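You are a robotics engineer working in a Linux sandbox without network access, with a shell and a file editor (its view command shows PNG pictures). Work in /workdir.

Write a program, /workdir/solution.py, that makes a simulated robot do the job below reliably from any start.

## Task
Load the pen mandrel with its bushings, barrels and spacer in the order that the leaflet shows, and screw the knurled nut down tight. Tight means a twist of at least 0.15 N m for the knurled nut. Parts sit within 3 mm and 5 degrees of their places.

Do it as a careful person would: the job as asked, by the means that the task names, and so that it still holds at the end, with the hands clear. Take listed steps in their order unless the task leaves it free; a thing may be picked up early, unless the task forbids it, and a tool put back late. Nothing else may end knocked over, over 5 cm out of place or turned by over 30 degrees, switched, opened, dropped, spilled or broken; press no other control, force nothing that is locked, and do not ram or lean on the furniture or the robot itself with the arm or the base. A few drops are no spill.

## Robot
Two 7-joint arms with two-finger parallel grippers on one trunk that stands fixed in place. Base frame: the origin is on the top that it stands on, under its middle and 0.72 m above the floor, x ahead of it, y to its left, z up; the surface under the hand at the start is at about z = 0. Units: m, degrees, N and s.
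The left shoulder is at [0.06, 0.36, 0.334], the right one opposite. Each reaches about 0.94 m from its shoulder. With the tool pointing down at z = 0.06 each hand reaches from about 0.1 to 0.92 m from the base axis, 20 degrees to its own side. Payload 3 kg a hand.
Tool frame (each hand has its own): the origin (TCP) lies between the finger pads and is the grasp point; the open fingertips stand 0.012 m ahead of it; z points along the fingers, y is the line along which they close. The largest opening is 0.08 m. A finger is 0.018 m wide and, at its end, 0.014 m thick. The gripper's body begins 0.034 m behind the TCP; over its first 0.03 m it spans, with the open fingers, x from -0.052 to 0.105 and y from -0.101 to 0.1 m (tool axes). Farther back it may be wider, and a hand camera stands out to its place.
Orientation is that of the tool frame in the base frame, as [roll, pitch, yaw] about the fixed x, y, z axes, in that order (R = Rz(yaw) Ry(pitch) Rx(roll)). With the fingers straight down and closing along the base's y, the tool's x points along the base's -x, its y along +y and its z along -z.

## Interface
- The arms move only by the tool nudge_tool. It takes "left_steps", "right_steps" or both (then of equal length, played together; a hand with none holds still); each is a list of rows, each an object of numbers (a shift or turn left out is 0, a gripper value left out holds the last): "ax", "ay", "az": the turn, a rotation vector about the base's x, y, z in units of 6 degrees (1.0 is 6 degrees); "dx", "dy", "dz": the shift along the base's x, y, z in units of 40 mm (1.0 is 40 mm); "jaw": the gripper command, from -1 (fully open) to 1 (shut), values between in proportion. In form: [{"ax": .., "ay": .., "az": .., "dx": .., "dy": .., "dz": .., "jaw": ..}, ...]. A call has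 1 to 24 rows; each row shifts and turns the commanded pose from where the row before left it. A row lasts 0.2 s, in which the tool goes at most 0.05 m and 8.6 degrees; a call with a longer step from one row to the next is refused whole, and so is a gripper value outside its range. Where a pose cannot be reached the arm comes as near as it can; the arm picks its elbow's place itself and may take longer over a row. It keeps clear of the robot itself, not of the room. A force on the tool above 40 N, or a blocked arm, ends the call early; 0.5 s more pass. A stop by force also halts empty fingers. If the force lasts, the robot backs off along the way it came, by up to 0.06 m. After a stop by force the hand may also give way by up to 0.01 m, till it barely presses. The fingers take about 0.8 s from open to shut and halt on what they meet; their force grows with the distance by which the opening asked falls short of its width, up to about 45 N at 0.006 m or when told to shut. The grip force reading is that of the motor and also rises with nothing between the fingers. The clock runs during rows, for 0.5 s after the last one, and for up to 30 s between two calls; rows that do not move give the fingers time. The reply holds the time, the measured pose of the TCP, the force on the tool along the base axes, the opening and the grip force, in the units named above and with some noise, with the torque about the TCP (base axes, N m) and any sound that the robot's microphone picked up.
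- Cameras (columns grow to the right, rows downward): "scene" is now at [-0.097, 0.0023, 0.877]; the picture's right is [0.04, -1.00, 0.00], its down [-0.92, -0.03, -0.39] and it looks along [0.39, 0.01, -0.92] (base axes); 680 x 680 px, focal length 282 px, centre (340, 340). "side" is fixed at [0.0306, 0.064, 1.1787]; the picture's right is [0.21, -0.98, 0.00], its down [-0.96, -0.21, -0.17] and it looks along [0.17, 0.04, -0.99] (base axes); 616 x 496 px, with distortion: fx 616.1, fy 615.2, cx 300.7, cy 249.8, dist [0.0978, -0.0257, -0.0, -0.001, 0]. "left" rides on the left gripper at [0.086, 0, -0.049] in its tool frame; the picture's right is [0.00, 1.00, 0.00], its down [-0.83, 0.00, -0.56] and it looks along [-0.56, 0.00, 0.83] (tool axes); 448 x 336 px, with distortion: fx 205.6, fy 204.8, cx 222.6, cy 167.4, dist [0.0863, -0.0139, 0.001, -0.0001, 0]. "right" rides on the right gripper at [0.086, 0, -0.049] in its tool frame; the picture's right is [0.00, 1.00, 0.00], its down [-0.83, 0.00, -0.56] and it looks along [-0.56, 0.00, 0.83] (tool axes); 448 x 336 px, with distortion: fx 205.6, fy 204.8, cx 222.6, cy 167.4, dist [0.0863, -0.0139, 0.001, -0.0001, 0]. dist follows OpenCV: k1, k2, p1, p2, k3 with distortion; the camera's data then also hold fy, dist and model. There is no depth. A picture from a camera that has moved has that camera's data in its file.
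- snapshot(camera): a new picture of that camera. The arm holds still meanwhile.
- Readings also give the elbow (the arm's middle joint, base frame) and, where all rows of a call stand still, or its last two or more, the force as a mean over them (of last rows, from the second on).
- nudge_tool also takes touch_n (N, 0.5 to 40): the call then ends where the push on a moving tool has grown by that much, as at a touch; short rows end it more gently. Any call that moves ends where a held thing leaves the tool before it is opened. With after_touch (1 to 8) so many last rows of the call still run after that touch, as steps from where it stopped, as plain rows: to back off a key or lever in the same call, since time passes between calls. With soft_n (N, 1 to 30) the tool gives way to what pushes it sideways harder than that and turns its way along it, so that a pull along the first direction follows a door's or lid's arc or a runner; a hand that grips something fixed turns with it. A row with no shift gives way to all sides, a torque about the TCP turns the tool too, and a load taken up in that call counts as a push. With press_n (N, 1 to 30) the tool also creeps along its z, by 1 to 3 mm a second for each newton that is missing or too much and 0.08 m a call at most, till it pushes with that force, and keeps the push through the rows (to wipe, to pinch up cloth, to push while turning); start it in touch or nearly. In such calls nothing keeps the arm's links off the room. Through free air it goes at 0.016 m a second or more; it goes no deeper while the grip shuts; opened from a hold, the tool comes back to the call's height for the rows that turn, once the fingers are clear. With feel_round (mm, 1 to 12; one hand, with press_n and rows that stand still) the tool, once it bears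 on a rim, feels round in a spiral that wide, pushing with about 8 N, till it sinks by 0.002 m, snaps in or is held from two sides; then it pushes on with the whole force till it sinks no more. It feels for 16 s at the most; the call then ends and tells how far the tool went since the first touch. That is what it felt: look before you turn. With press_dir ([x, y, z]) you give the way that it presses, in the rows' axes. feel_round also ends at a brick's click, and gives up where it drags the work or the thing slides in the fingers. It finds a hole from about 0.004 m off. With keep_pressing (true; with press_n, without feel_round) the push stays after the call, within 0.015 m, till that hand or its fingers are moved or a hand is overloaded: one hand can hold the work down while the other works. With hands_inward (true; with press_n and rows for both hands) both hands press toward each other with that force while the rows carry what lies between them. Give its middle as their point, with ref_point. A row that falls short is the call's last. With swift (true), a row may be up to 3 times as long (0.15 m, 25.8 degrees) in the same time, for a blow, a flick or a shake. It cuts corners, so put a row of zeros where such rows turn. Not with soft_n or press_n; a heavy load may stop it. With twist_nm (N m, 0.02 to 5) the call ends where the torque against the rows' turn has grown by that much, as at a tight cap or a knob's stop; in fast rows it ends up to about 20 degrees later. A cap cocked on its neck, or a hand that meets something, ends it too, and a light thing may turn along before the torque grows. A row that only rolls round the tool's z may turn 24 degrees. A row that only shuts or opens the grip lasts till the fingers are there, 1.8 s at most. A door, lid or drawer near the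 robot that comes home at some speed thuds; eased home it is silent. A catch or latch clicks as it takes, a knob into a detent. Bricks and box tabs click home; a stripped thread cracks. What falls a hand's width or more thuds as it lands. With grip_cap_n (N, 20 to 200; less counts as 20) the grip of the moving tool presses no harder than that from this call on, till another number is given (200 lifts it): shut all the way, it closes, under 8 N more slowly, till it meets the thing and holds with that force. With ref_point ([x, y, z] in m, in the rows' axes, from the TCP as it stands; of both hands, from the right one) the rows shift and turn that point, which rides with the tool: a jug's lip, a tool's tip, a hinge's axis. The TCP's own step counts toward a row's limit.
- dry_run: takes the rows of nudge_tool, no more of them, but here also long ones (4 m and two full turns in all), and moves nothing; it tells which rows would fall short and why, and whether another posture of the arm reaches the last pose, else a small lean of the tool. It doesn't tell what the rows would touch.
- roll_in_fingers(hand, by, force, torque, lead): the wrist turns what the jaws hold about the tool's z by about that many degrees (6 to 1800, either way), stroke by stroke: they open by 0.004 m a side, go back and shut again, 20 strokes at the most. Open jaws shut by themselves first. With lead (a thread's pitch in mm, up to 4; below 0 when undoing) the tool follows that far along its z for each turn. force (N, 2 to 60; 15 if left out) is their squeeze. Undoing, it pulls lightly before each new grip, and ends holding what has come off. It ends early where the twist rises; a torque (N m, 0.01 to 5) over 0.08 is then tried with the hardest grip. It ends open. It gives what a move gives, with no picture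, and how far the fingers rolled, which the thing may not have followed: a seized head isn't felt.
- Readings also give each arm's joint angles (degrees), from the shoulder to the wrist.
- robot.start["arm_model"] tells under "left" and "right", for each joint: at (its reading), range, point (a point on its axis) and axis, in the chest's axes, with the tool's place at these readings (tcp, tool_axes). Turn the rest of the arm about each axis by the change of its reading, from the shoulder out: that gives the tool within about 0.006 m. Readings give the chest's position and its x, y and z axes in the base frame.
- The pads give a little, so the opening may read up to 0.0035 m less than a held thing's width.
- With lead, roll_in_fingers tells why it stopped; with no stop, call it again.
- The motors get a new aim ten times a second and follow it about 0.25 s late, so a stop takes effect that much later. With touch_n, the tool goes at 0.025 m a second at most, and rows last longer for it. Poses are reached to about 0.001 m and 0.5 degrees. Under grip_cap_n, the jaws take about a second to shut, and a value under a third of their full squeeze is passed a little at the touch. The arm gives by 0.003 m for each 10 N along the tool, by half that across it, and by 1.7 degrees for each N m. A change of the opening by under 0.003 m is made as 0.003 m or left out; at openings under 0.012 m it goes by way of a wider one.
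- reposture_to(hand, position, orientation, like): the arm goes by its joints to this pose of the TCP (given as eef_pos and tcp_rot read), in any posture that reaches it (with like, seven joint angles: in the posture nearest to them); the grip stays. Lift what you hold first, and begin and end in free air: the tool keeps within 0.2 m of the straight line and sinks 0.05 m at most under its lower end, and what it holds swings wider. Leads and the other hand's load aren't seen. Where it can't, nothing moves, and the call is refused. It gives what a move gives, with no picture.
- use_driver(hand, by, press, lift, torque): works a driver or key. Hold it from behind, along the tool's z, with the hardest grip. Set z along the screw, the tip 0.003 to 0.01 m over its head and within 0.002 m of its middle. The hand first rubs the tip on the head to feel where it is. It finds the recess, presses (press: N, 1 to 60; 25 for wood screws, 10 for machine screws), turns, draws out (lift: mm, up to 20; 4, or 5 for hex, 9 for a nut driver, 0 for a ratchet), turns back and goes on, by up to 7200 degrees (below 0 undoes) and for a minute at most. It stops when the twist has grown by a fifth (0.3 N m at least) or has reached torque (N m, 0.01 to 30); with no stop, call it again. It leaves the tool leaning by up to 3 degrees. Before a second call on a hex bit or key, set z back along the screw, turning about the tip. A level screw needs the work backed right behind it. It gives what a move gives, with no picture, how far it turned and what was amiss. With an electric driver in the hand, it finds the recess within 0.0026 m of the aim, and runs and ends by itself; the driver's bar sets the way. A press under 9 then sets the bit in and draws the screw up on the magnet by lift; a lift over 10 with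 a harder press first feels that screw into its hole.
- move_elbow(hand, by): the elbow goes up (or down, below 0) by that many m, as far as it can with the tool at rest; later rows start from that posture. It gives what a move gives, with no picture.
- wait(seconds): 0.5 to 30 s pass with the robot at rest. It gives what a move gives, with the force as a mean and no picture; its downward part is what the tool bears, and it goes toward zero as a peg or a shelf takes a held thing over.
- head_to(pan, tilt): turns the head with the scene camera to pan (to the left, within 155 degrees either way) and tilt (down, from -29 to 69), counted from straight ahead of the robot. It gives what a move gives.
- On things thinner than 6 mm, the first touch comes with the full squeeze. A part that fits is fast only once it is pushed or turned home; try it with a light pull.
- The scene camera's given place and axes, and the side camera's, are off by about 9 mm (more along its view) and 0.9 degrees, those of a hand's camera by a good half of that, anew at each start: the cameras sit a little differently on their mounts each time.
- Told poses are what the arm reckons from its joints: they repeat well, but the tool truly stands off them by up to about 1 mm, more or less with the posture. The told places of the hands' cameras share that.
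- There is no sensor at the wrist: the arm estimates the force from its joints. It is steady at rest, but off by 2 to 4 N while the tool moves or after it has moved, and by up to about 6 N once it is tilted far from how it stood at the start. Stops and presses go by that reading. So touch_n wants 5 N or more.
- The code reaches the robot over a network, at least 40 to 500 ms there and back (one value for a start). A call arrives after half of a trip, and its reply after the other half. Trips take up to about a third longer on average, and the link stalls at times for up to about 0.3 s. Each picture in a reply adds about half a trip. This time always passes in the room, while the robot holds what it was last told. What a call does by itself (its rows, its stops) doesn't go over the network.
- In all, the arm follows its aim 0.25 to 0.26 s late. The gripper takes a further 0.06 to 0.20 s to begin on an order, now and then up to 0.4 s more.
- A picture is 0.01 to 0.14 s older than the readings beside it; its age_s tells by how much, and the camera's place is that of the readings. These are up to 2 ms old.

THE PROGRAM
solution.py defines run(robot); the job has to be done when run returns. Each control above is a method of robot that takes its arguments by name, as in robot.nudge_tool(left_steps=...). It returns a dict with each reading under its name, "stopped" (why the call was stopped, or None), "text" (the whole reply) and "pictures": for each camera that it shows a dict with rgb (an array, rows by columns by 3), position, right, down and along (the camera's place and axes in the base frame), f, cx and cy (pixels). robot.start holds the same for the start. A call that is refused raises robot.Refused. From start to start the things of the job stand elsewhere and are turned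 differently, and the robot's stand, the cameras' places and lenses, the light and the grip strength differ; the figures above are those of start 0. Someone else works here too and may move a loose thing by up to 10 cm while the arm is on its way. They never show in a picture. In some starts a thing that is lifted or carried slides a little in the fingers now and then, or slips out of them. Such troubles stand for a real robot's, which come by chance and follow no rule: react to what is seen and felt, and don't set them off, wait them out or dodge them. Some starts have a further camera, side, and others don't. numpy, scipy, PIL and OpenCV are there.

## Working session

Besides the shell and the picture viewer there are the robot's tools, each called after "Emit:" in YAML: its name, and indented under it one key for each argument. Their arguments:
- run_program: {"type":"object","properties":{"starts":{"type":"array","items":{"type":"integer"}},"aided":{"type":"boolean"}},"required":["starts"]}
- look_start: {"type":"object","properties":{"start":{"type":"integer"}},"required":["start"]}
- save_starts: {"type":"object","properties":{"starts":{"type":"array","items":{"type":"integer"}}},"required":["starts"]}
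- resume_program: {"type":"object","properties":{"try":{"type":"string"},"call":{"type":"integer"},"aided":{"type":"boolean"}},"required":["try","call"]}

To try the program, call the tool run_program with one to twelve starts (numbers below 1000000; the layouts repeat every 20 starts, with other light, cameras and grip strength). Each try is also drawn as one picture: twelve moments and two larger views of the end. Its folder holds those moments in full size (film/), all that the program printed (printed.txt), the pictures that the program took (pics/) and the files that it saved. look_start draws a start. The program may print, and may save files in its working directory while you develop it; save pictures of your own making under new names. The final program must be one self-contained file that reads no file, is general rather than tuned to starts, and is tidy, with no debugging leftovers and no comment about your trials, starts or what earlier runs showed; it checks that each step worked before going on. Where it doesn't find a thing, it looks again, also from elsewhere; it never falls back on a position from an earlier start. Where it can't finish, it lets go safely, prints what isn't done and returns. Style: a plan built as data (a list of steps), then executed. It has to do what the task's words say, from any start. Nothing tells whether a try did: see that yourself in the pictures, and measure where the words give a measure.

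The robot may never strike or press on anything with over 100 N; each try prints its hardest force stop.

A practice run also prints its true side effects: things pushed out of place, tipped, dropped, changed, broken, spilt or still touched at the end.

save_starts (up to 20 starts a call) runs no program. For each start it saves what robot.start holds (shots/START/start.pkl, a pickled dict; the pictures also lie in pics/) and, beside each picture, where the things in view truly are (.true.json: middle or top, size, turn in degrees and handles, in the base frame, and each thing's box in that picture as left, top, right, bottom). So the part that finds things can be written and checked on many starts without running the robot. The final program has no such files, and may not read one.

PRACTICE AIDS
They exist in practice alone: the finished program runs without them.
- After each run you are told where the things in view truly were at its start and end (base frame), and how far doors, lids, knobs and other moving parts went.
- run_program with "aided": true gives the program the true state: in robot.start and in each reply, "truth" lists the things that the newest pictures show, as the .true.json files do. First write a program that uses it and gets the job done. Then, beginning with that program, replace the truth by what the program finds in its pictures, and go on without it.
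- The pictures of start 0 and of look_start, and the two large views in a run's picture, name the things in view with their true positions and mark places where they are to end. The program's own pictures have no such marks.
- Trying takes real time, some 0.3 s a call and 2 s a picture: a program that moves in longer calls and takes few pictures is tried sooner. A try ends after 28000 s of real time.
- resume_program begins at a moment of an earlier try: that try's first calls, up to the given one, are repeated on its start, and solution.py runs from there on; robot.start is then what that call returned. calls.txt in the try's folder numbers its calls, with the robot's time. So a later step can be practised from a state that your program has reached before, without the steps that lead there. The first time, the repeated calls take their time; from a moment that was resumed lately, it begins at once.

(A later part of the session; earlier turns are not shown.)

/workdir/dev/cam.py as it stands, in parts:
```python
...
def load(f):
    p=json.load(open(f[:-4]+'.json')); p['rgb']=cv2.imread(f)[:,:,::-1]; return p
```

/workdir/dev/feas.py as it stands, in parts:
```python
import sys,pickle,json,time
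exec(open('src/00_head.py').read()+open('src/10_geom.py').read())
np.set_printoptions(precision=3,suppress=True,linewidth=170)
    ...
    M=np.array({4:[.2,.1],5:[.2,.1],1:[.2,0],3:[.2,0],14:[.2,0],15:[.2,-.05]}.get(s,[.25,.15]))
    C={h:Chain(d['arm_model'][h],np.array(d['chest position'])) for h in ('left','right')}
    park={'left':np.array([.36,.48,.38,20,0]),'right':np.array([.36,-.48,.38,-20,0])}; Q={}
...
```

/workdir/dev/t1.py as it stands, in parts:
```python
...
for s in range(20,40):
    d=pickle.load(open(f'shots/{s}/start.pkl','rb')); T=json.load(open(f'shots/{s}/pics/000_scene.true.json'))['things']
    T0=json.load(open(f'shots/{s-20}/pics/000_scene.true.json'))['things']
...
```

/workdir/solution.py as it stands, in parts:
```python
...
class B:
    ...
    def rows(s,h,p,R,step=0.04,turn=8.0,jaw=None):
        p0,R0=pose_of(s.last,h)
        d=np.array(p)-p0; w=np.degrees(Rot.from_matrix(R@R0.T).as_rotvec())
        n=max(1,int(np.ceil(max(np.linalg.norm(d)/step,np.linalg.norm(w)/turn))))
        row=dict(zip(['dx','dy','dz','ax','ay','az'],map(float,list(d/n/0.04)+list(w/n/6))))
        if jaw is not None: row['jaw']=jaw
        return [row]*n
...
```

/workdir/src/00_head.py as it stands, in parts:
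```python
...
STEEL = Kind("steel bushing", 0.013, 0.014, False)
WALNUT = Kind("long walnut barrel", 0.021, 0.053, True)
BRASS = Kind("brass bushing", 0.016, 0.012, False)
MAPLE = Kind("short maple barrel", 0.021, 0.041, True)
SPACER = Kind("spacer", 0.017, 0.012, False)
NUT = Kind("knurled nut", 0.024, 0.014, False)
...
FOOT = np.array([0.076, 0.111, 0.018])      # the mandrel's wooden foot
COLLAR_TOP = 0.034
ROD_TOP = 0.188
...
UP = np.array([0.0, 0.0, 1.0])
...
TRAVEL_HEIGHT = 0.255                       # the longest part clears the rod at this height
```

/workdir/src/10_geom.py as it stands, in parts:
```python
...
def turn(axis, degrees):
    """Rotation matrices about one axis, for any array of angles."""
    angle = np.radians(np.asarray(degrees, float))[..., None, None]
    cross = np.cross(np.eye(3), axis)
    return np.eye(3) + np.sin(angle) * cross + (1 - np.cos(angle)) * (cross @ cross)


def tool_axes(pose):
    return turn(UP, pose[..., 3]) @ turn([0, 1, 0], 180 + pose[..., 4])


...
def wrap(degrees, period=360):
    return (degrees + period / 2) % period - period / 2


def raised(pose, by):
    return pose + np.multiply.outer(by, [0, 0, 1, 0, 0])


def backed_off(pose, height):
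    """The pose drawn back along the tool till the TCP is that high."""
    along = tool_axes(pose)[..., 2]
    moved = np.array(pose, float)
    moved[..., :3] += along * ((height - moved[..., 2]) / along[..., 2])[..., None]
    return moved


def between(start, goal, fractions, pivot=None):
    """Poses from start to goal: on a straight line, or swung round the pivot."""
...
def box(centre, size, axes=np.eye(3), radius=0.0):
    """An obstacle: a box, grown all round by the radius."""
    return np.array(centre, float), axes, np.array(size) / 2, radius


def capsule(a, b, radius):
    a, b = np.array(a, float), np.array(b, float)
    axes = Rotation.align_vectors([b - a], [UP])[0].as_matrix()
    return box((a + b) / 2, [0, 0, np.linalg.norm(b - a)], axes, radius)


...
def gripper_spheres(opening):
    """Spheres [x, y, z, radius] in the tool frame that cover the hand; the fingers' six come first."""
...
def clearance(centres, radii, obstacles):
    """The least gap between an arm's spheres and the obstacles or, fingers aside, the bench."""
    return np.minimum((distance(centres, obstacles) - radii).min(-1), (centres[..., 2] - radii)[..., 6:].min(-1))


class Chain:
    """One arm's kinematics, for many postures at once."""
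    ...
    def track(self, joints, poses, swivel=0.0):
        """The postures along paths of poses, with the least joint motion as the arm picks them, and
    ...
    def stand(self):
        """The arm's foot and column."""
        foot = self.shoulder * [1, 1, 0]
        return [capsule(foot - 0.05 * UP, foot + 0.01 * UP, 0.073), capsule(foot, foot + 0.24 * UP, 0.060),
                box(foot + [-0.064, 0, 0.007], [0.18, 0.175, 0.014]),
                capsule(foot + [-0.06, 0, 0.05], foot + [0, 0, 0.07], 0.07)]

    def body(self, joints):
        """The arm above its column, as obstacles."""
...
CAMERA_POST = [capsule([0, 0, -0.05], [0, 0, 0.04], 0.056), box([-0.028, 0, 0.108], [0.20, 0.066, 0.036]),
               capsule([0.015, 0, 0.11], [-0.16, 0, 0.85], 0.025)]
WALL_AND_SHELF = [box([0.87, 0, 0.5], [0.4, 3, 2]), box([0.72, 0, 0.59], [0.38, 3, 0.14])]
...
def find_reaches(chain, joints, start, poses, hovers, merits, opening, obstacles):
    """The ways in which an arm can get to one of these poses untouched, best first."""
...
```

View /workdir/dev/m0.png

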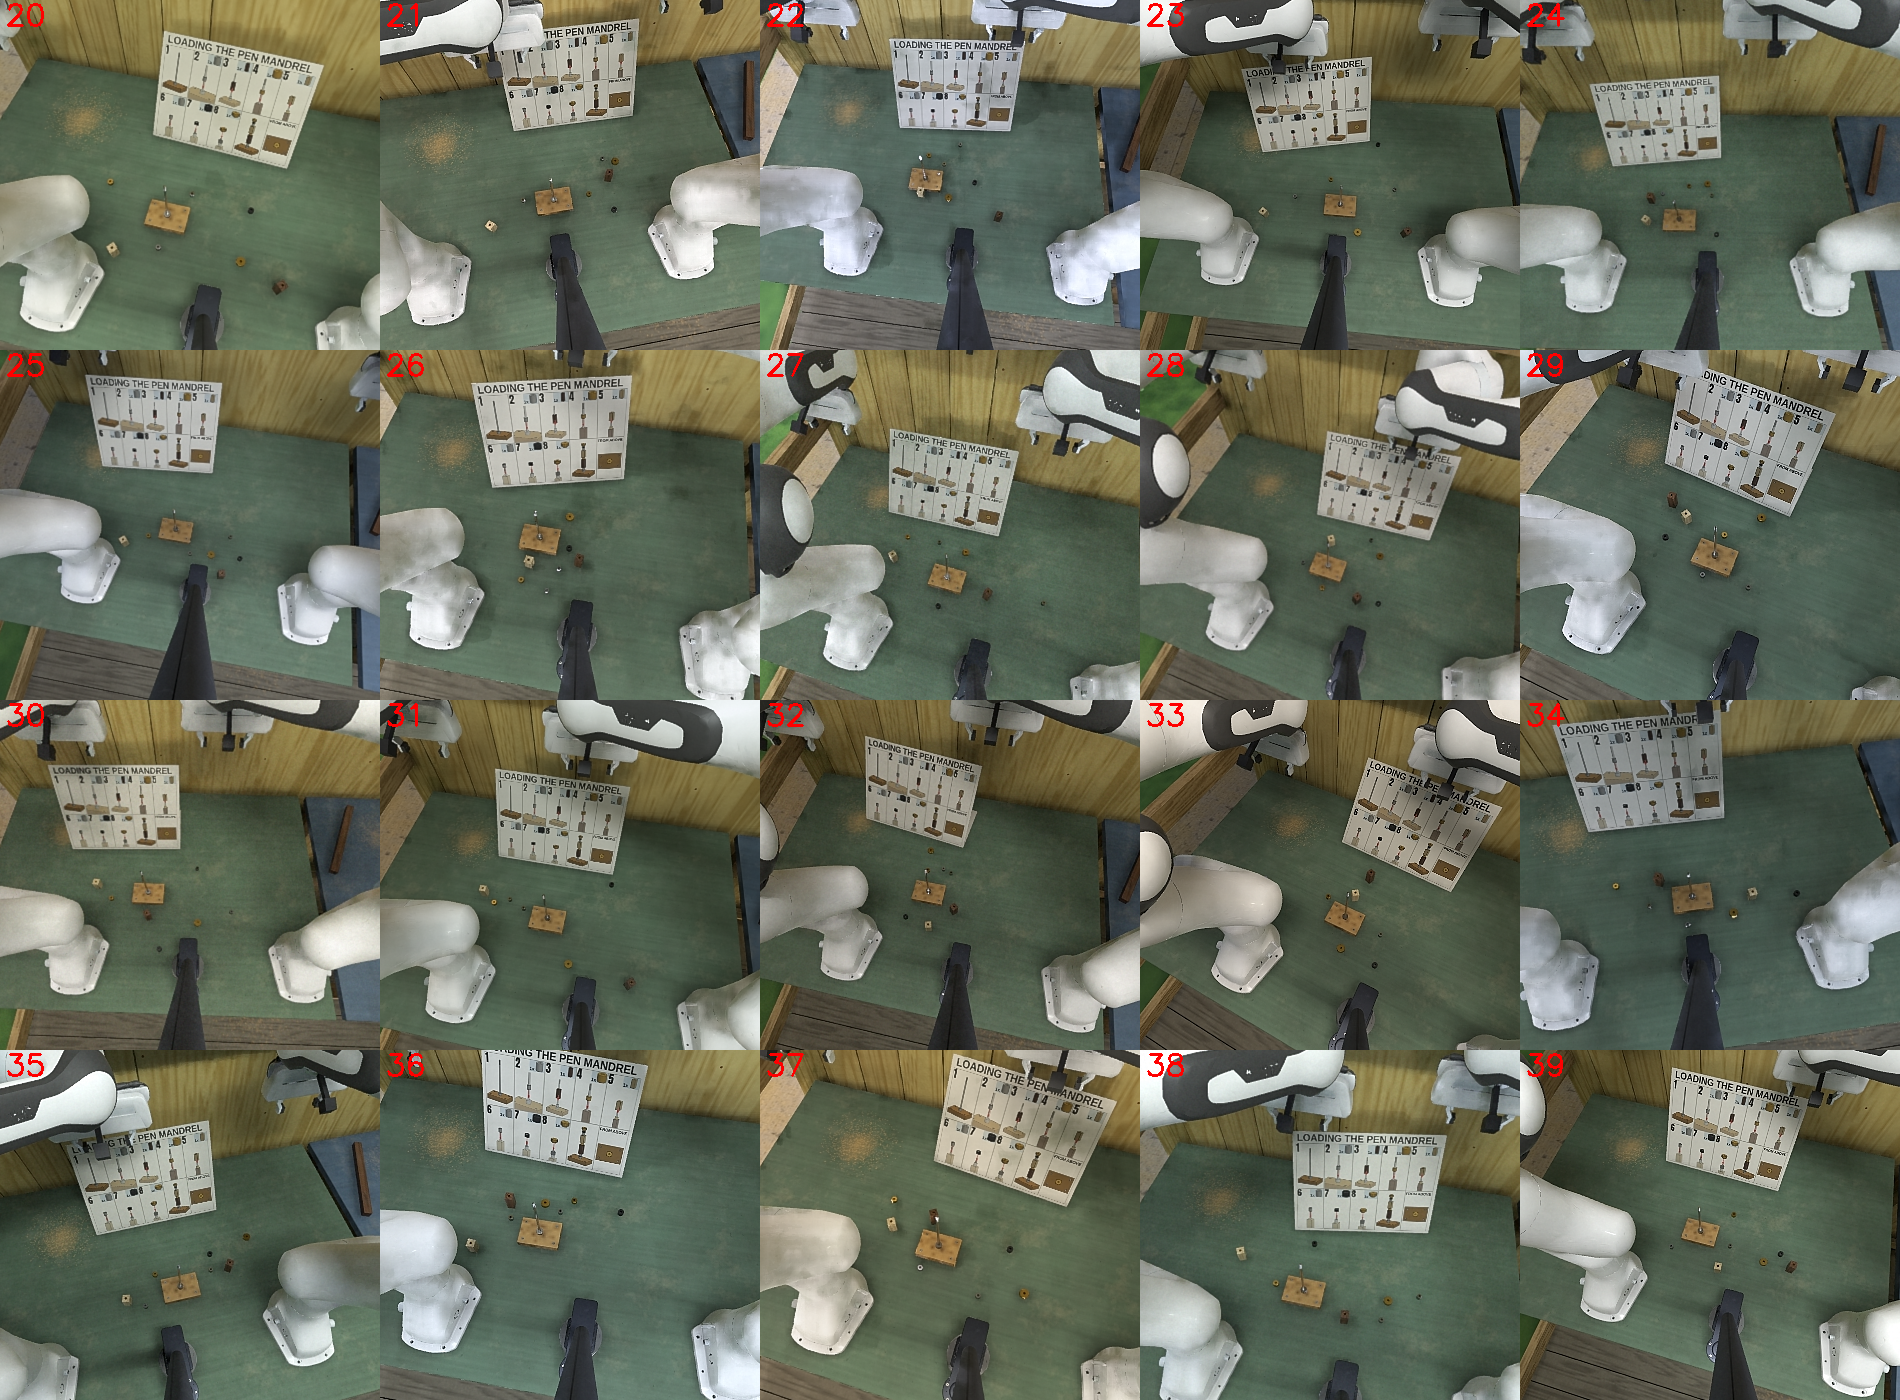

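```bash
cd /workdir; cat > dev/feas3.py <<'E'
import sys,pickle,json,time
exec(open('src/00_head.py').read()+open('src/10_geom.py').read())
np.set_printoptions(precision=3,suppress=True,linewidth=170)
K=[STEEL,WALNUT,BRASS,MAPLE,STEEL,SPACER,NUT]
for s,i in [(2,3),(5,1),(14,0),(16,0),(16,3),(0,3),(9,4),(18,2),(30,5),(11,3),(11,6),(6,4)]:
    d=pickle.load(open(f'shots/{s}/start.pkl','rb')); T=json.load(open(f'shots/{s}/pics/000_scene.true.json'))['things']
    M=np.array({4:[.2,.1],5:[.2,.1],1:[.2,0],3:[.2,0],14:[.2,0],15:[.2,-.05]}.get(s%20,[.25,.15]))
    C={h:Chain(d['arm_model'][h],np.array(d['chest position'])) for h in ('left','right')}
    park={'left':np.array([.36,.48,.38,20,0]),'right':np.array([.36,-.48,.38,-20,0])}; Q={}
    for h,sg in (('left',1),('right',-1)):
        Q[h]=C[h].track(np.array([26*sg,-55,-37*sg,148,-30*sg,82,27.*sg]),np.tile(park[h],(6,1)))[0][-1]
    L=[x for x in T if 'leaflet' in x['name']]; L=L[0] if L else dict(centre=[.594,.052 if s==0 else .26,0],yaw=-93)
    Rl=turn(UP,L['yaw']+90); edge=np.r_[L['centre'][:2],0]-Rl[:,0]*.0965; Rf=Rl@turn([0,1,0],27)
    fixed=CAMERA_POST+WALL_AND_SHELF+C['left'].stand()+C['right'].stand()+[box(edge+Rf@[.03,0,.1485],[.06,.42,.297],Rf,.005),box([*M,.009],FOOT),capsule([*M,0],[*M,.185],.004)]
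    k=K[i]; p=T[i]['centre']
    obs=fixed+[box(T[j]['centre'],[K[j].width]*2+[K[j].height],turn(UP,T[j]['yaw'])) for j in range(i+1,7)]
    print('==',s,k.name,p,T[i]['yaw'],M)
    for h,o in (('left','right'),('right','left')):
        c=C[h]; az=np.degrees(np.arctan2(p[1]-c.shoulder[1],p[0]-c.shoulder[0]))
        yaws=(T[i]['yaw']+np.arange(-360,540,90)[:,None]+[-25,-12,0,12,25]).ravel() if k.square else np.arange(-360,360,10.)
        yaws=yaws[abs(yaws-az)<205]; tilts=np.arange(-60,61,10)
        Y,Tl=[a.ravel() for a in np.meshgrid(yaws,tilts)]
        z=np.maximum(k.height-.004,.012*np.cos(np.radians(Tl))+.009*abs(np.sin(np.radians(Tl)))+.0015)
        G=np.c_[p[0]+0*Y,p[1]+0*Y,z,Y,Tl]; op=k.width+.013
        hand=gripper_spheres(op); cen=G[:,None,:3]+hand[:,:3]@np.swapaxes(tool_axes(G),-1,-2); room=clearance(cen,hand[:,3],obs)
        out=[]
        for name,H in (('axis',backed_off(G,TRAVEL_HEIGHT)),('vert',raised(G,TRAVEL_HEIGHT-z)),('half',(backed_off(G,TRAVEL_HEIGHT)+raised(G,TRAVEL_HEIGHT-z))/2)):
            r=find_reaches(c,Q[h],park[h],G,H,-.05*abs(Tl),op,obs+C[o].body(Q[o]))
            out.append(name+' '+(' '.join('%d@%d,%d'%(x.clearance*1e3,x.pose[3],x.pose[4]) for x in r[:2]) if r else '-'))
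        print('  ',h,'room max %.1f n>3: %d'%(room.max()*1e3,(room>.003).sum()),' | '.join(out),flush=True)
E
python dev/feas3.py
```

```text
== 2 short maple barrel [0.2, 0.159, 0.021] -95.0 [0.25 0.15]
   left room max 9.0 n>3: 65 axis 6@-107,40 6@-107,30 | vert 7@-107,50 7@-120,50 | half 7@-107,50 7@-120,50
   right room max 9.0 n>3: 77 axis 6@200,10 6@240,20 | vert 6@200,10 | half 6@200,10 6@253,30
== 5 long walnut barrel [0.071, -0.074, 0.027] -78.0 [0.2 0.1]
   left room max 29.5 n>3: 57 axis 13@-13,30 5@-13,20 | vert 17@-53,40 13@-53,50 | half 13@-13,30 11@0,40
   right room max 29.5 n>3: 52 axis 20@-13,40 15@167,-40 | vert 7@-13,40 7@167,-40 | half 21@-13,50 17@-13,40
== 14 steel bushing [0.126, 0.022, 0.007] -123.0 [0.2 0. ]
   left room max 2.1 n>3: 0 axis - | vert - | half -
   right room max 2.1 n>3: 0 axis - | vert - | half -
== 16 steel bushing [0.285, 0.24, 0.007] -28.0 [0.25 0.15]
   left room max 9.8 n>3: 29 axis 3@-160,-10 | vert 3@-160,-10 | half 3@-160,-10
   right room max 9.8 n>3: 23 axis - | vert - | half -
== 16 short maple barrel [0.183, 0.318, 0.021] 178.0 [0.25 0.15]
   left room max 32.3 n>3: 70 axis 30@23,40 | vert 28@-27,50 28@-14,50 | half 28@-2,50 28@-14,50
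   right room max 32.3 n>3: 56 axis 22@166,-20 20@166,-10 | vert 26@178,-20 22@166,-20 | half 23@166,-20 20@166,-10
== 0 short maple barrel [0.124, 0.26, 0.021] -130.0 [0.25 0.15]
   left room max 23.4 n>3: 43 axis - | vert 18@-15,50 16@-15,60 | half 19@-15,40 15@-105,50
   right room max 23.4 n>3: 38 axis 23@115,-30 18@165,-30 | vert 15@165,-30 13@128,-30 | half 21@128,-20 19@152,-20
== 9 steel bushing [0.192, 0.162, 0.007] 37.0 [0.25 0.15]
   left room max 9.5 n>3: 17 axis - | vert - | half -
   right room max 9.5 n>3: 17 axis 4@190,0 | vert 5@190,10 4@190,0 | half 4@190,0 3@190,10
== 18 brass bushing [0.261, 0.236, 0.006] -3.0 [0.25 0.15]
   left room max 20.0 n>3: 101 axis 11@70,40 9@-70,10 | vert 5@-60,10 4@50,50 | half 9@-70,10 7@60,50
   right room max 20.0 n>3: 116 axis 5@60,-10 3@50,0 | vert 5@60,-10 3@50,0 | half 5@60,-10 3@50,0
== 30 spacer [0.055, 0.097, 0.006] 168.0 [0.25 0.15]
   left room max 26.4 n>3: 63 axis 7@10,30 | vert - | half 6@0,40 5@10,30
   right room max 26.4 n>3: 79 axis 17@210,-20 7@220,-30 | vert 15@220,-20 19@40,40 | half 16@210,-20 16@20,30
== 11 short maple barrel [0.309, 0.381, 0.021] 2.0 [0.25 0.15]
   left room max 69.0 n>3: 233 axis 35@-153,-20 40@67,40 | vert 51@27,30 51@14,30 | half 47@-153,-20 40@67,40
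   right room max 69.0 n>3: 230 axis 28@117,-30 25@104,-30 | vert 8@117,-40 8@104,-40 | half 28@117,-30 26@104,-30
== 11 knurled nut [0.123, 0.058, 0.007] 110.0 [0.25 0.15]
   left room max 23.9 n>3: 99 axis 22@-20,20 22@-200,-20 | vert 21@-20,30 21@-190,-20 | half 21@-20,20 22@-190,-20
   right room max 23.9 n>3: 101 axis 22@250,-20 22@240,-20 | vert 22@250,-20 23@260,-20 | half 22@250,-20 22@240,-20
== 6 steel bushing [0.104, 0.101, 0.007] 57.0 [0.25 0.15]
   left room max 32.4 n>3: 131 axis 30@0,20 28@10,20 | vert 32@10,20 21@-10,30 | half 30@0,20 32@10,20
   right room max 32.4 n>3: 136 axis 30@220,-10 30@250,-10 | vert 26@260,-20 26@250,-20 | half 32@10,20 25@260,-20
```

```bash
cd /workdir; cat > src/40_arm.py <<'E'


# ------------------------------------------------------------------------------------------
# The arms
# ------------------------------------------------------------------------------------------

class Trouble(Exception):
    """A step did not work."""


class Link:
    """The line to the robot; it keeps the newest readings."""

    def __init__(self, robot):
        self.robot, self.readings = robot, robot.start

    def call(self, control, **arguments):
        try:
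            reply = getattr(self.robot, control)(**arguments)
        except self.robot.Refused as refusal:
            raise Trouble(f"{control} was refused: {refusal}") from refusal
        if "left_eef_pos" in reply:
            self.readings = reply
        return reply


def rows_along(position, axes, poses):
    """Rows for nudge_tool that lead from a place and attitude through the poses."""
    shifts = np.diff(np.vstack([position, poses[:, :3]]), axis=0) / 0.04
    attitudes = Rotation.from_matrix(np.concatenate([axes[None], tool_axes(poses)]))
    turns = (attitudes[1:] * attitudes[:-1].inv()).as_rotvec(degrees=True) / 6
    return [dict(zip(("dx", "dy", "dz", "ax", "ay", "az"), row)) for row in np.c_[shifts, turns].tolist()]


class Arm:
    def __init__(self, link, side):
        self.link, self.side = link, side
        self.chain = Chain(link.readings["arm_model"][side], np.array(link.readings["chest position"]))
        self.mount = np.zeros(6)        # how the camera sits off its told place
        self.last_yaw = 0.0             # keeps count of whole turns
        self.trail = []                 # the way back to the parking place

    def reading(self, name):
        return np.array(self.link.readings[f"{self.side}_{name}"], float)

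    @property
    def position(self):
        return self.reading("eef_pos")

    @property
    def axes(self):
        return Rotation.from_euler("xyz", self.reading("tcp_rot"), degrees=True).as_matrix()

    @property
    def joints(self):
        return self.reading("joint angles")

    @property
    def opening(self):
        return float(self.reading("gripper_width"))

    @property
    def pose(self):
        x, y, z = self.axes.T
        yaw = self.last_yaw + wrap(np.degrees(np.arctan2(-y[0], y[1])) - self.last_yaw)
        return np.r_[self.position, yaw, np.degrees(np.arctan2(x[2], -z[2]))]

    def nudge(self, rows, **options):
        """Play rows, in as many calls as they take; tells why they were stopped, if they were."""
        for first in range(0, len(rows), 24):
            stopped = self.link.call("nudge_tool", **{f"{self.side}_steps": rows[first:first + 24]}, **options)["stopped"]
            if stopped:
                return stopped
        return None

    def path(self, goal, pivot=None, pace=0.04):
        fine = between(self.pose, goal, np.linspace(0, 1, 21), pivot)
        length = np.linalg.norm(np.diff(fine[:, :3], axis=0), axis=1).max() * 20
        count = int(max(length / pace, np.linalg.norm(fine[-1, 3:] - fine[0, 3:]) / 7)) + 1
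        return between(self.pose, goal, np.arange(1, count + 1) / count, pivot)

    def try_move(self, goal, pivot=None, pace=0.04, **options):
        poses = self.path(goal, pivot, pace)
        stopped = None
        for first in range(0, len(poses), 23):
            part = poses[first:first + 23]
            self.last_yaw = part[len(part) // 2, 3]
            stopped = self.nudge(rows_along(self.position, self.axes, part) + [{}], **options)
            if stopped:
                break
        return stopped

    def move(self, goal, pivot=None, pace=0.04, **options):
        stopped = self.try_move(goal, pivot, pace, **options)
        miss = np.abs(self.pose - goal)
        if stopped or miss[:3].max() > 0.004 or miss[3:].max() > 2:
            raise Trouble(f"the {self.side} hand did not get where it was sent ({stopped or 'it fell short'})")

    def sink(self, by, pace=0.01, **options):
        """Straight down, or up for a value below 0, with no other change."""
        count = int(abs(by) / pace) + 1
        return self.nudge([{"dz": float(-by / count / 0.04)}] * count + [{}], **options)

    def set_opening(self, opening):
        self.nudge([{"jaw": float(1 - opening / 0.04)}])

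    def swivel(self, posture):
        """Change the posture in small steps, so that the tool hardly stirs."""
        start = self.joints
        place = dict(position=self.position.tolist(), orientation=self.reading("tcp_rot").tolist())
        count = int(np.ceil((np.abs(posture - start).max() - 4) / 25))
        for step in range(1, count + 1):
            like = start + (posture - start) * step / count
            stopped = self.link.call("reposture_to", hand=self.side, like=like.tolist(), **place)["stopped"]
            if stopped:
                raise Trouble(f"the {self.side} arm could not change its posture ({stopped})")
E
cat > dev/p1.py <<'E'


import time
def short(r):
    return ' | '.join(l for l in r['text'].split('\n') if not l.startswith(('left_','right_','chest','head','clock','truth')))[:400]
_call=Link.call
def call(self,control,**a):
    r=_call(self,control,**a); h=a.get('hand') or ('left' if 'left_steps' in a else 'right')
    if control not in('snapshot','dry_run'):
        print('   ',control[:6],h[0],{k:v for k,v in a.items() if k in('touch_n','press_n','twist_nm','by')},np.round(np.array(r[h+'_eef_pos'])*1e3,1).tolist(),r[h+'_tcp_rot'],'F',r[h+'_contact_force'],'T',r[h+'_torque'],'w',r[h+'_gripper_width'],r[h+'_finger_force'],r['clock'],short(r))
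    return r
Link.call=call
KK=[STEEL,WALNUT,BRASS,MAPLE,STEEL,SPACER,NUT]
def run(robot):
    link=Link(robot); arms={h:Arm(link,h) for h in('left','right')}
    T=robot.start['truth']; T=T['things'] if isinstance(T,dict) else T
    names=[t['name'] for t in T[:7]]
    v=robot.start['pictures']['scene']
    def truth():
        t=link.call('snapshot',camera='side')['truth']; t=t['things'] if isinstance(t,dict) else t
        return t
    key=tuple(T[0]['centre'][:2])
    M=np.array({(.221,.095):[.2,0],(.223,.164):[.2,0],(.126,.022):[.2,0],(.238,-.156):[.2,-.05],(.129,.038):[.2,.1],(.299,-.01):[.2,.1]}.get(key,[.25,.15]))
    for h,sg in(('left',1),('right',-1)):
        a=arms[h]; a.park=np.array([.36,.48*sg,.38,20*sg,0]); a.move(a.park,a.chain.shoulder); a.swivel(np.array([26*sg,-55,-37*sg,148,-30*sg,82,27.*sg]))
    a=arms['right'] if M[1]>=0 else arms['left']; o=arms['left'] if M[1]>=0 else arms['right']; c=a.chain
    L=[x for x in T if 'leaflet' in x['name']]; L=L[0] if L else dict(centre=[.594,.15,0],yaw=-93)
    Rl=turn(UP,L['yaw']+90); edge=np.r_[L['centre'][:2],0]-Rl[:,0]*.0965; Rf=Rl@turn([0,1,0],27)
    fixed=CAMERA_POST+WALL_AND_SHELF+c.stand()+o.chain.stand()+[box(edge+Rf@[.03,0,.1485],[.06,.42,.297],Rf,.005),box([*M,.009],FOOT)]+o.chain.body(o.joints)
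    rod=[capsule([*M,0],[*M,.185],.004)]
    az=np.degrees(np.arctan2(*(M-c.shoulder[:2])[::-1]))
    G=np.array([[*M,.165,y,0] for y in(-90,0,90)]); hub=find_reaches(c,a.joints,a.pose,G,raised(G,.09),-.05*abs(G[:,3]-az),.03,fixed)[0]
    a.move(hub.hover,c.shoulder); a.swivel(hub.posture)
    top=COLLAR_TOP; st=[]; aim=M.copy()
    for i,k in enumerate(KK):
      for attempt in range(3):
        T=truth(); print('TRUTH',[(t['name'][:5],t['centre'],t['yaw'],t['tilt']) for t in T[:7]])
        p=T[i]['centre']
        obs=fixed+rod+st+[box(T[j]['centre'],[KK[j].width]*2+[KK[j].height],turn(UP,T[j]['yaw'])) for j in range(i+1,7)]
        az=np.degrees(np.arctan2(p[1]-c.shoulder[1],p[0]-c.shoulder[0]))
        Y=T[i]['yaw']+np.arange(-360,540,90) if k.square else np.arange(-360,360,15.); Y=Y[abs(Y-az)<205]
        G=np.c_[p[0]+0*Y,p[1]+0*Y,0*Y+max(k.height-.010,.0135),Y,0*Y]
        r=find_reaches(c,a.joints,a.pose,G,backed_off(G,TRAVEL_HEIGHT),-.01*abs(Y-az),k.width+.013,obs)
        if not r: print('NO REACH',k.name); break
        r=r[0]; print('PART',k.name,r)
        a.set_opening(k.width+.013); a.move(r.hover,c.shoulder); arrival=a.joints; a.swivel(r.posture)
        a.move(raised(r.pose,k.height+.05)); 
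        t=link.call('snapshot',camera=a.side)['truth']; t=t['things'] if isinstance(t,dict) else t; print('NEAR',[(x['name'][:5],x['centre']) for x in t[:7]])
        def back():
            a.try_move(r.hover); a.move(r.hover); a.swivel(arrival); a.try_move(hub.hover,c.shoulder); a.move(hub.hover,c.shoulder); a.swivel(hub.posture)
        if np.linalg.norm(np.array(truth()[i]['centre'])-p)>.002: print('MOVED'); back(); continue
        a.move(r.pose,pace=.015,touch_n=12); a.set_opening(0); grip=a.position[2]; link.call('snapshot',camera=a.side)
        try: back()
        except Trouble as e: print('TROUBLE',e)
        link.call('snapshot',camera=a.side); t=truth()[i]; print('HELD',t['centre'],t['yaw'],t['tilt'],'rel',np.round((np.array(t['centre'])-a.position+[0,0,grip-k.height/2])*1e3,1))
        if a.opening<k.width-.004: print('LOST'); link.call('wait',seconds=3); continue
        ok=False
        for dx,dy in [(0,0)]+[(rr*np.cos(q),rr*np.sin(q)) for rr,n in((.0012,6),(.0024,12)) for q in np.arange(n)*2*np.pi/n]:
            g=np.r_[aim+[dx,dy],ROD_TOP+grip+.003,hub.pose[3:]]
            a.move(raised(g,.008)); a.move(g,pace=.004); z=a.position[2]
            s=a.sink(.009,pace=.002,touch_n=10)
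            if k is NUT: ok=True; break
            if a.position[2]<z-.0075: ok=True; print('IN at',dx,dy); aim=a.position[:2]; break
        if k is NUT:
            link.call('snapshot',camera=a.side); print(truth()[6])
            sg=-1
            for n in range(3):
                a.nudge([{'az':-3}]*3,press_n=5); print(truth()[6])
            for n in range(2):
                rr=link.call('roll_in_fingers',hand=a.side,by=1800,force=15,torque=.25,lead=1.0); print(rr['text'],[x for x in rr]); print(truth()[6]); link.call('snapshot',camera=a.side)
        else:
            a.sink(a.position[2]-max(.163,top+grip+.0005),touch_n=15)
        a.set_opening(k.width+.013); link.call('snapshot',camera=a.side)
        a.sink(a.position[2]-TRAVEL_HEIGHT,pace=.03); a.move(hub.hover); link.call('snapshot',camera=a.side)
        st=st+[box([*M,top+k.height/2],[k.width,k.width,k.height])]; top+=k.height
        break
    print('TRUTH',[(t['name'][:5],t['centre'],t['yaw'],t['tilt']) for t in truth()[:7]])
E
cat src/00_head.py src/10_geom.py src/40_arm.py dev/p1.py > solution.py; python -c "import solution"
```

```text
(no output)
```

Emit:
run_program:
  starts: [7]
  aided: true

```text
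start 7: the program ran to its end; ended at 180 s after 144 calls; force stops 0; side effects: none; picture: runs/007_start7/film.png
truly, at the start (base frame, m): steel bushing middle [0.374, 0.218, 0.007], turned -140.0 degrees; long walnut barrel middle [0.23, 0.013, 0.027], turned -115.0 degrees; brass bushing middle [0.364, 0.334, 0.006], turned 136.0 degrees; short maple barrel middle [0.271, 0.347, 0.021], turned 56.0 degrees; steel bushing middle [0.26, -0.162, 0.007], turned 63.0 degrees; mandrel spacer middle [0.156, 0.151, 0.006], turned -21.0 degrees; knurled nut middle [0.362, 0.118, 0.007], turned 58.0 degrees; oak turning square middle [0.655, 0.1, 0.62], turned -91.0 degrees; cherry turning square middle [0.655, 0.18, 0.62], turned -94.0 degrees
truly, at the end (base frame, m): steel bushing middle [0.25, 0.15, 0.041], turned 129.0 degrees; long walnut barrel middle [0.208, -0.036, 0.011], turned -37.0 degrees; brass bushing middle [0.364, 0.334, 0.006], turned 136.0 degrees; short maple barrel middle [0.271, 0.347, 0.021], turned 56.0 degrees; mandrel spacer middle [0.25, 0.15, 0.068], turned -65.0 degrees; knurled nut middle [0.362, 0.118, 0.007], turned 58.0 degrees; pen mandrel leaflet middle [0.551, 0.236, 0.133], turned -88.0 degrees
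54.7] [-179.9, 0.1, -135.1] F [-0.2, 1.0, -1.8] T [-0.2, -0.02, -0.08] w 0.0152 29.3 166.8 
    nudge_ r {} [250.0, 149.3, 255.1] [-179.9, 0.2, 179.9] F [-1.5, 2.2, -1.5] T [-0.3, -0.09, -0.11] w 0.0152 29.0 169.1 right joints allow a turn about the tool's z of: [80.0, -270.0]
    nudge_ r {} [249.9, 150.6, 255.0] [180.0, 0.2, 179.9] F [-1.6, 1.0, -1.4] T [-0.14, -0.04, -0.08] w 0.0152 29.3 170.0 right joints allow a turn about the tool's z of: [80.0, -270.0]
HELD [0.25, 0.15, 0.248] -66.0 1 rel [ 0.1 -0.6  0.3]
    nudge_ r {} [249.6, 150.6, 212.0] [179.7, 0.1, -179.7] F [-1.8, 0.8, -1.0] T [-0.14, -0.18, -0.14] w 0.0152 28.8 171.3 right joints allow a turn about the tool's z of: [80.0, -270.0]
    nudge_ r {} [249.2, 151.0, 204.7] [-179.8, -0.4, 179.8] F [-1.1, 2.4, -1.0] T [-0.21, -0.12, -0.02] w 0.0152 29.2 172.5 right joints allow a turn about the tool's z of: [80.0, -270.0]
    nudge_ r {'touch_n': 10} [249.8, 150.4, 195.7] [-179.8, -0.3, 179.8] F [2.0, 0.9, -0.3] T [-0.09, -0.19, 0.01] w 0.0152 29.1 174.3 right joints allow a turn about the tool's z of: [80.0, -270.0]
IN at 0 0
    nudge_ r {'touch_n': 15} [249.6, 150.4, 162.8] [-179.8, -0.1, 179.9] F [1.9, 1.3, -0.4] T [-0.13, -0.12, -0.09] w 0.0152 29.3 176.4 right joints allow a turn about the tool's z of: [80.0, -270.0]
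    nudge_ r {} [248.4, 151.3, 162.6] [-179.8, -0.1, 179.9] F [-1.1, 1.6, -1.2] T [-0.12, -0.06, -0.11] w 0.03 0.1 177.3 right joints allow a turn about the tool's z of: [80.0, -270.0]
    nudge_ r {} [249.5, 150.7, 254.9] [-179.8, -0.2, 179.9] F [-1.5, 1.3, -2.7] T [-0.29, -0.15, -0.13] w 0.03 0.2 179.0 right joints allow a turn about the tool's z of: [80.0, -270.0]
    nudge_ r {} [249.4, 150.7, 254.9] [-179.8, -0.1, 179.9] F [-1.5, 1.3, -2.7] T [-0.29, -0.14, -0.12] w 0.03 0.1 179.9 right joints allow a turn about the tool's z of: [80.0, -270.0]
TRUTH [('steel', [0.25, 0.15, 0.041], 129.0, 0), ('long ', [0.208, -0.036, 0.011], -37.0, 90), ('brass', [0.364, 0.334, 0.006], 136.0, 0), ('short', [0.271, 0.347, 0.021], 56.0, 0), ('mandr', [0.25, 0.15, 0.068], -65.0, 0), ('knurl', [0.362, 0.118, 0.007], 58.0, 0), ('pen m', [0.551, 0.236, 0.133], -88.0, 0)]
NO REACH knurled nut
TRUTH [('steel', [0.25, 0.15, 0.041], 129.0, 0), ('long ', [0.208, -0.036, 0.011], -37.0, 90), ('brass', [0.364, 0.334, 0.006], 136.0, 0), ('short', [0.271, 0.347, 0.021], 56.0, 0), ('mandr', [0.25, 0.15, 0.068], -65.0, 0), ('knurl', [0.362, 0.118, 0.007], 58.0, 0), ('pen m', [0.551, 0.236, 0.133], -88.0, 0)]
```

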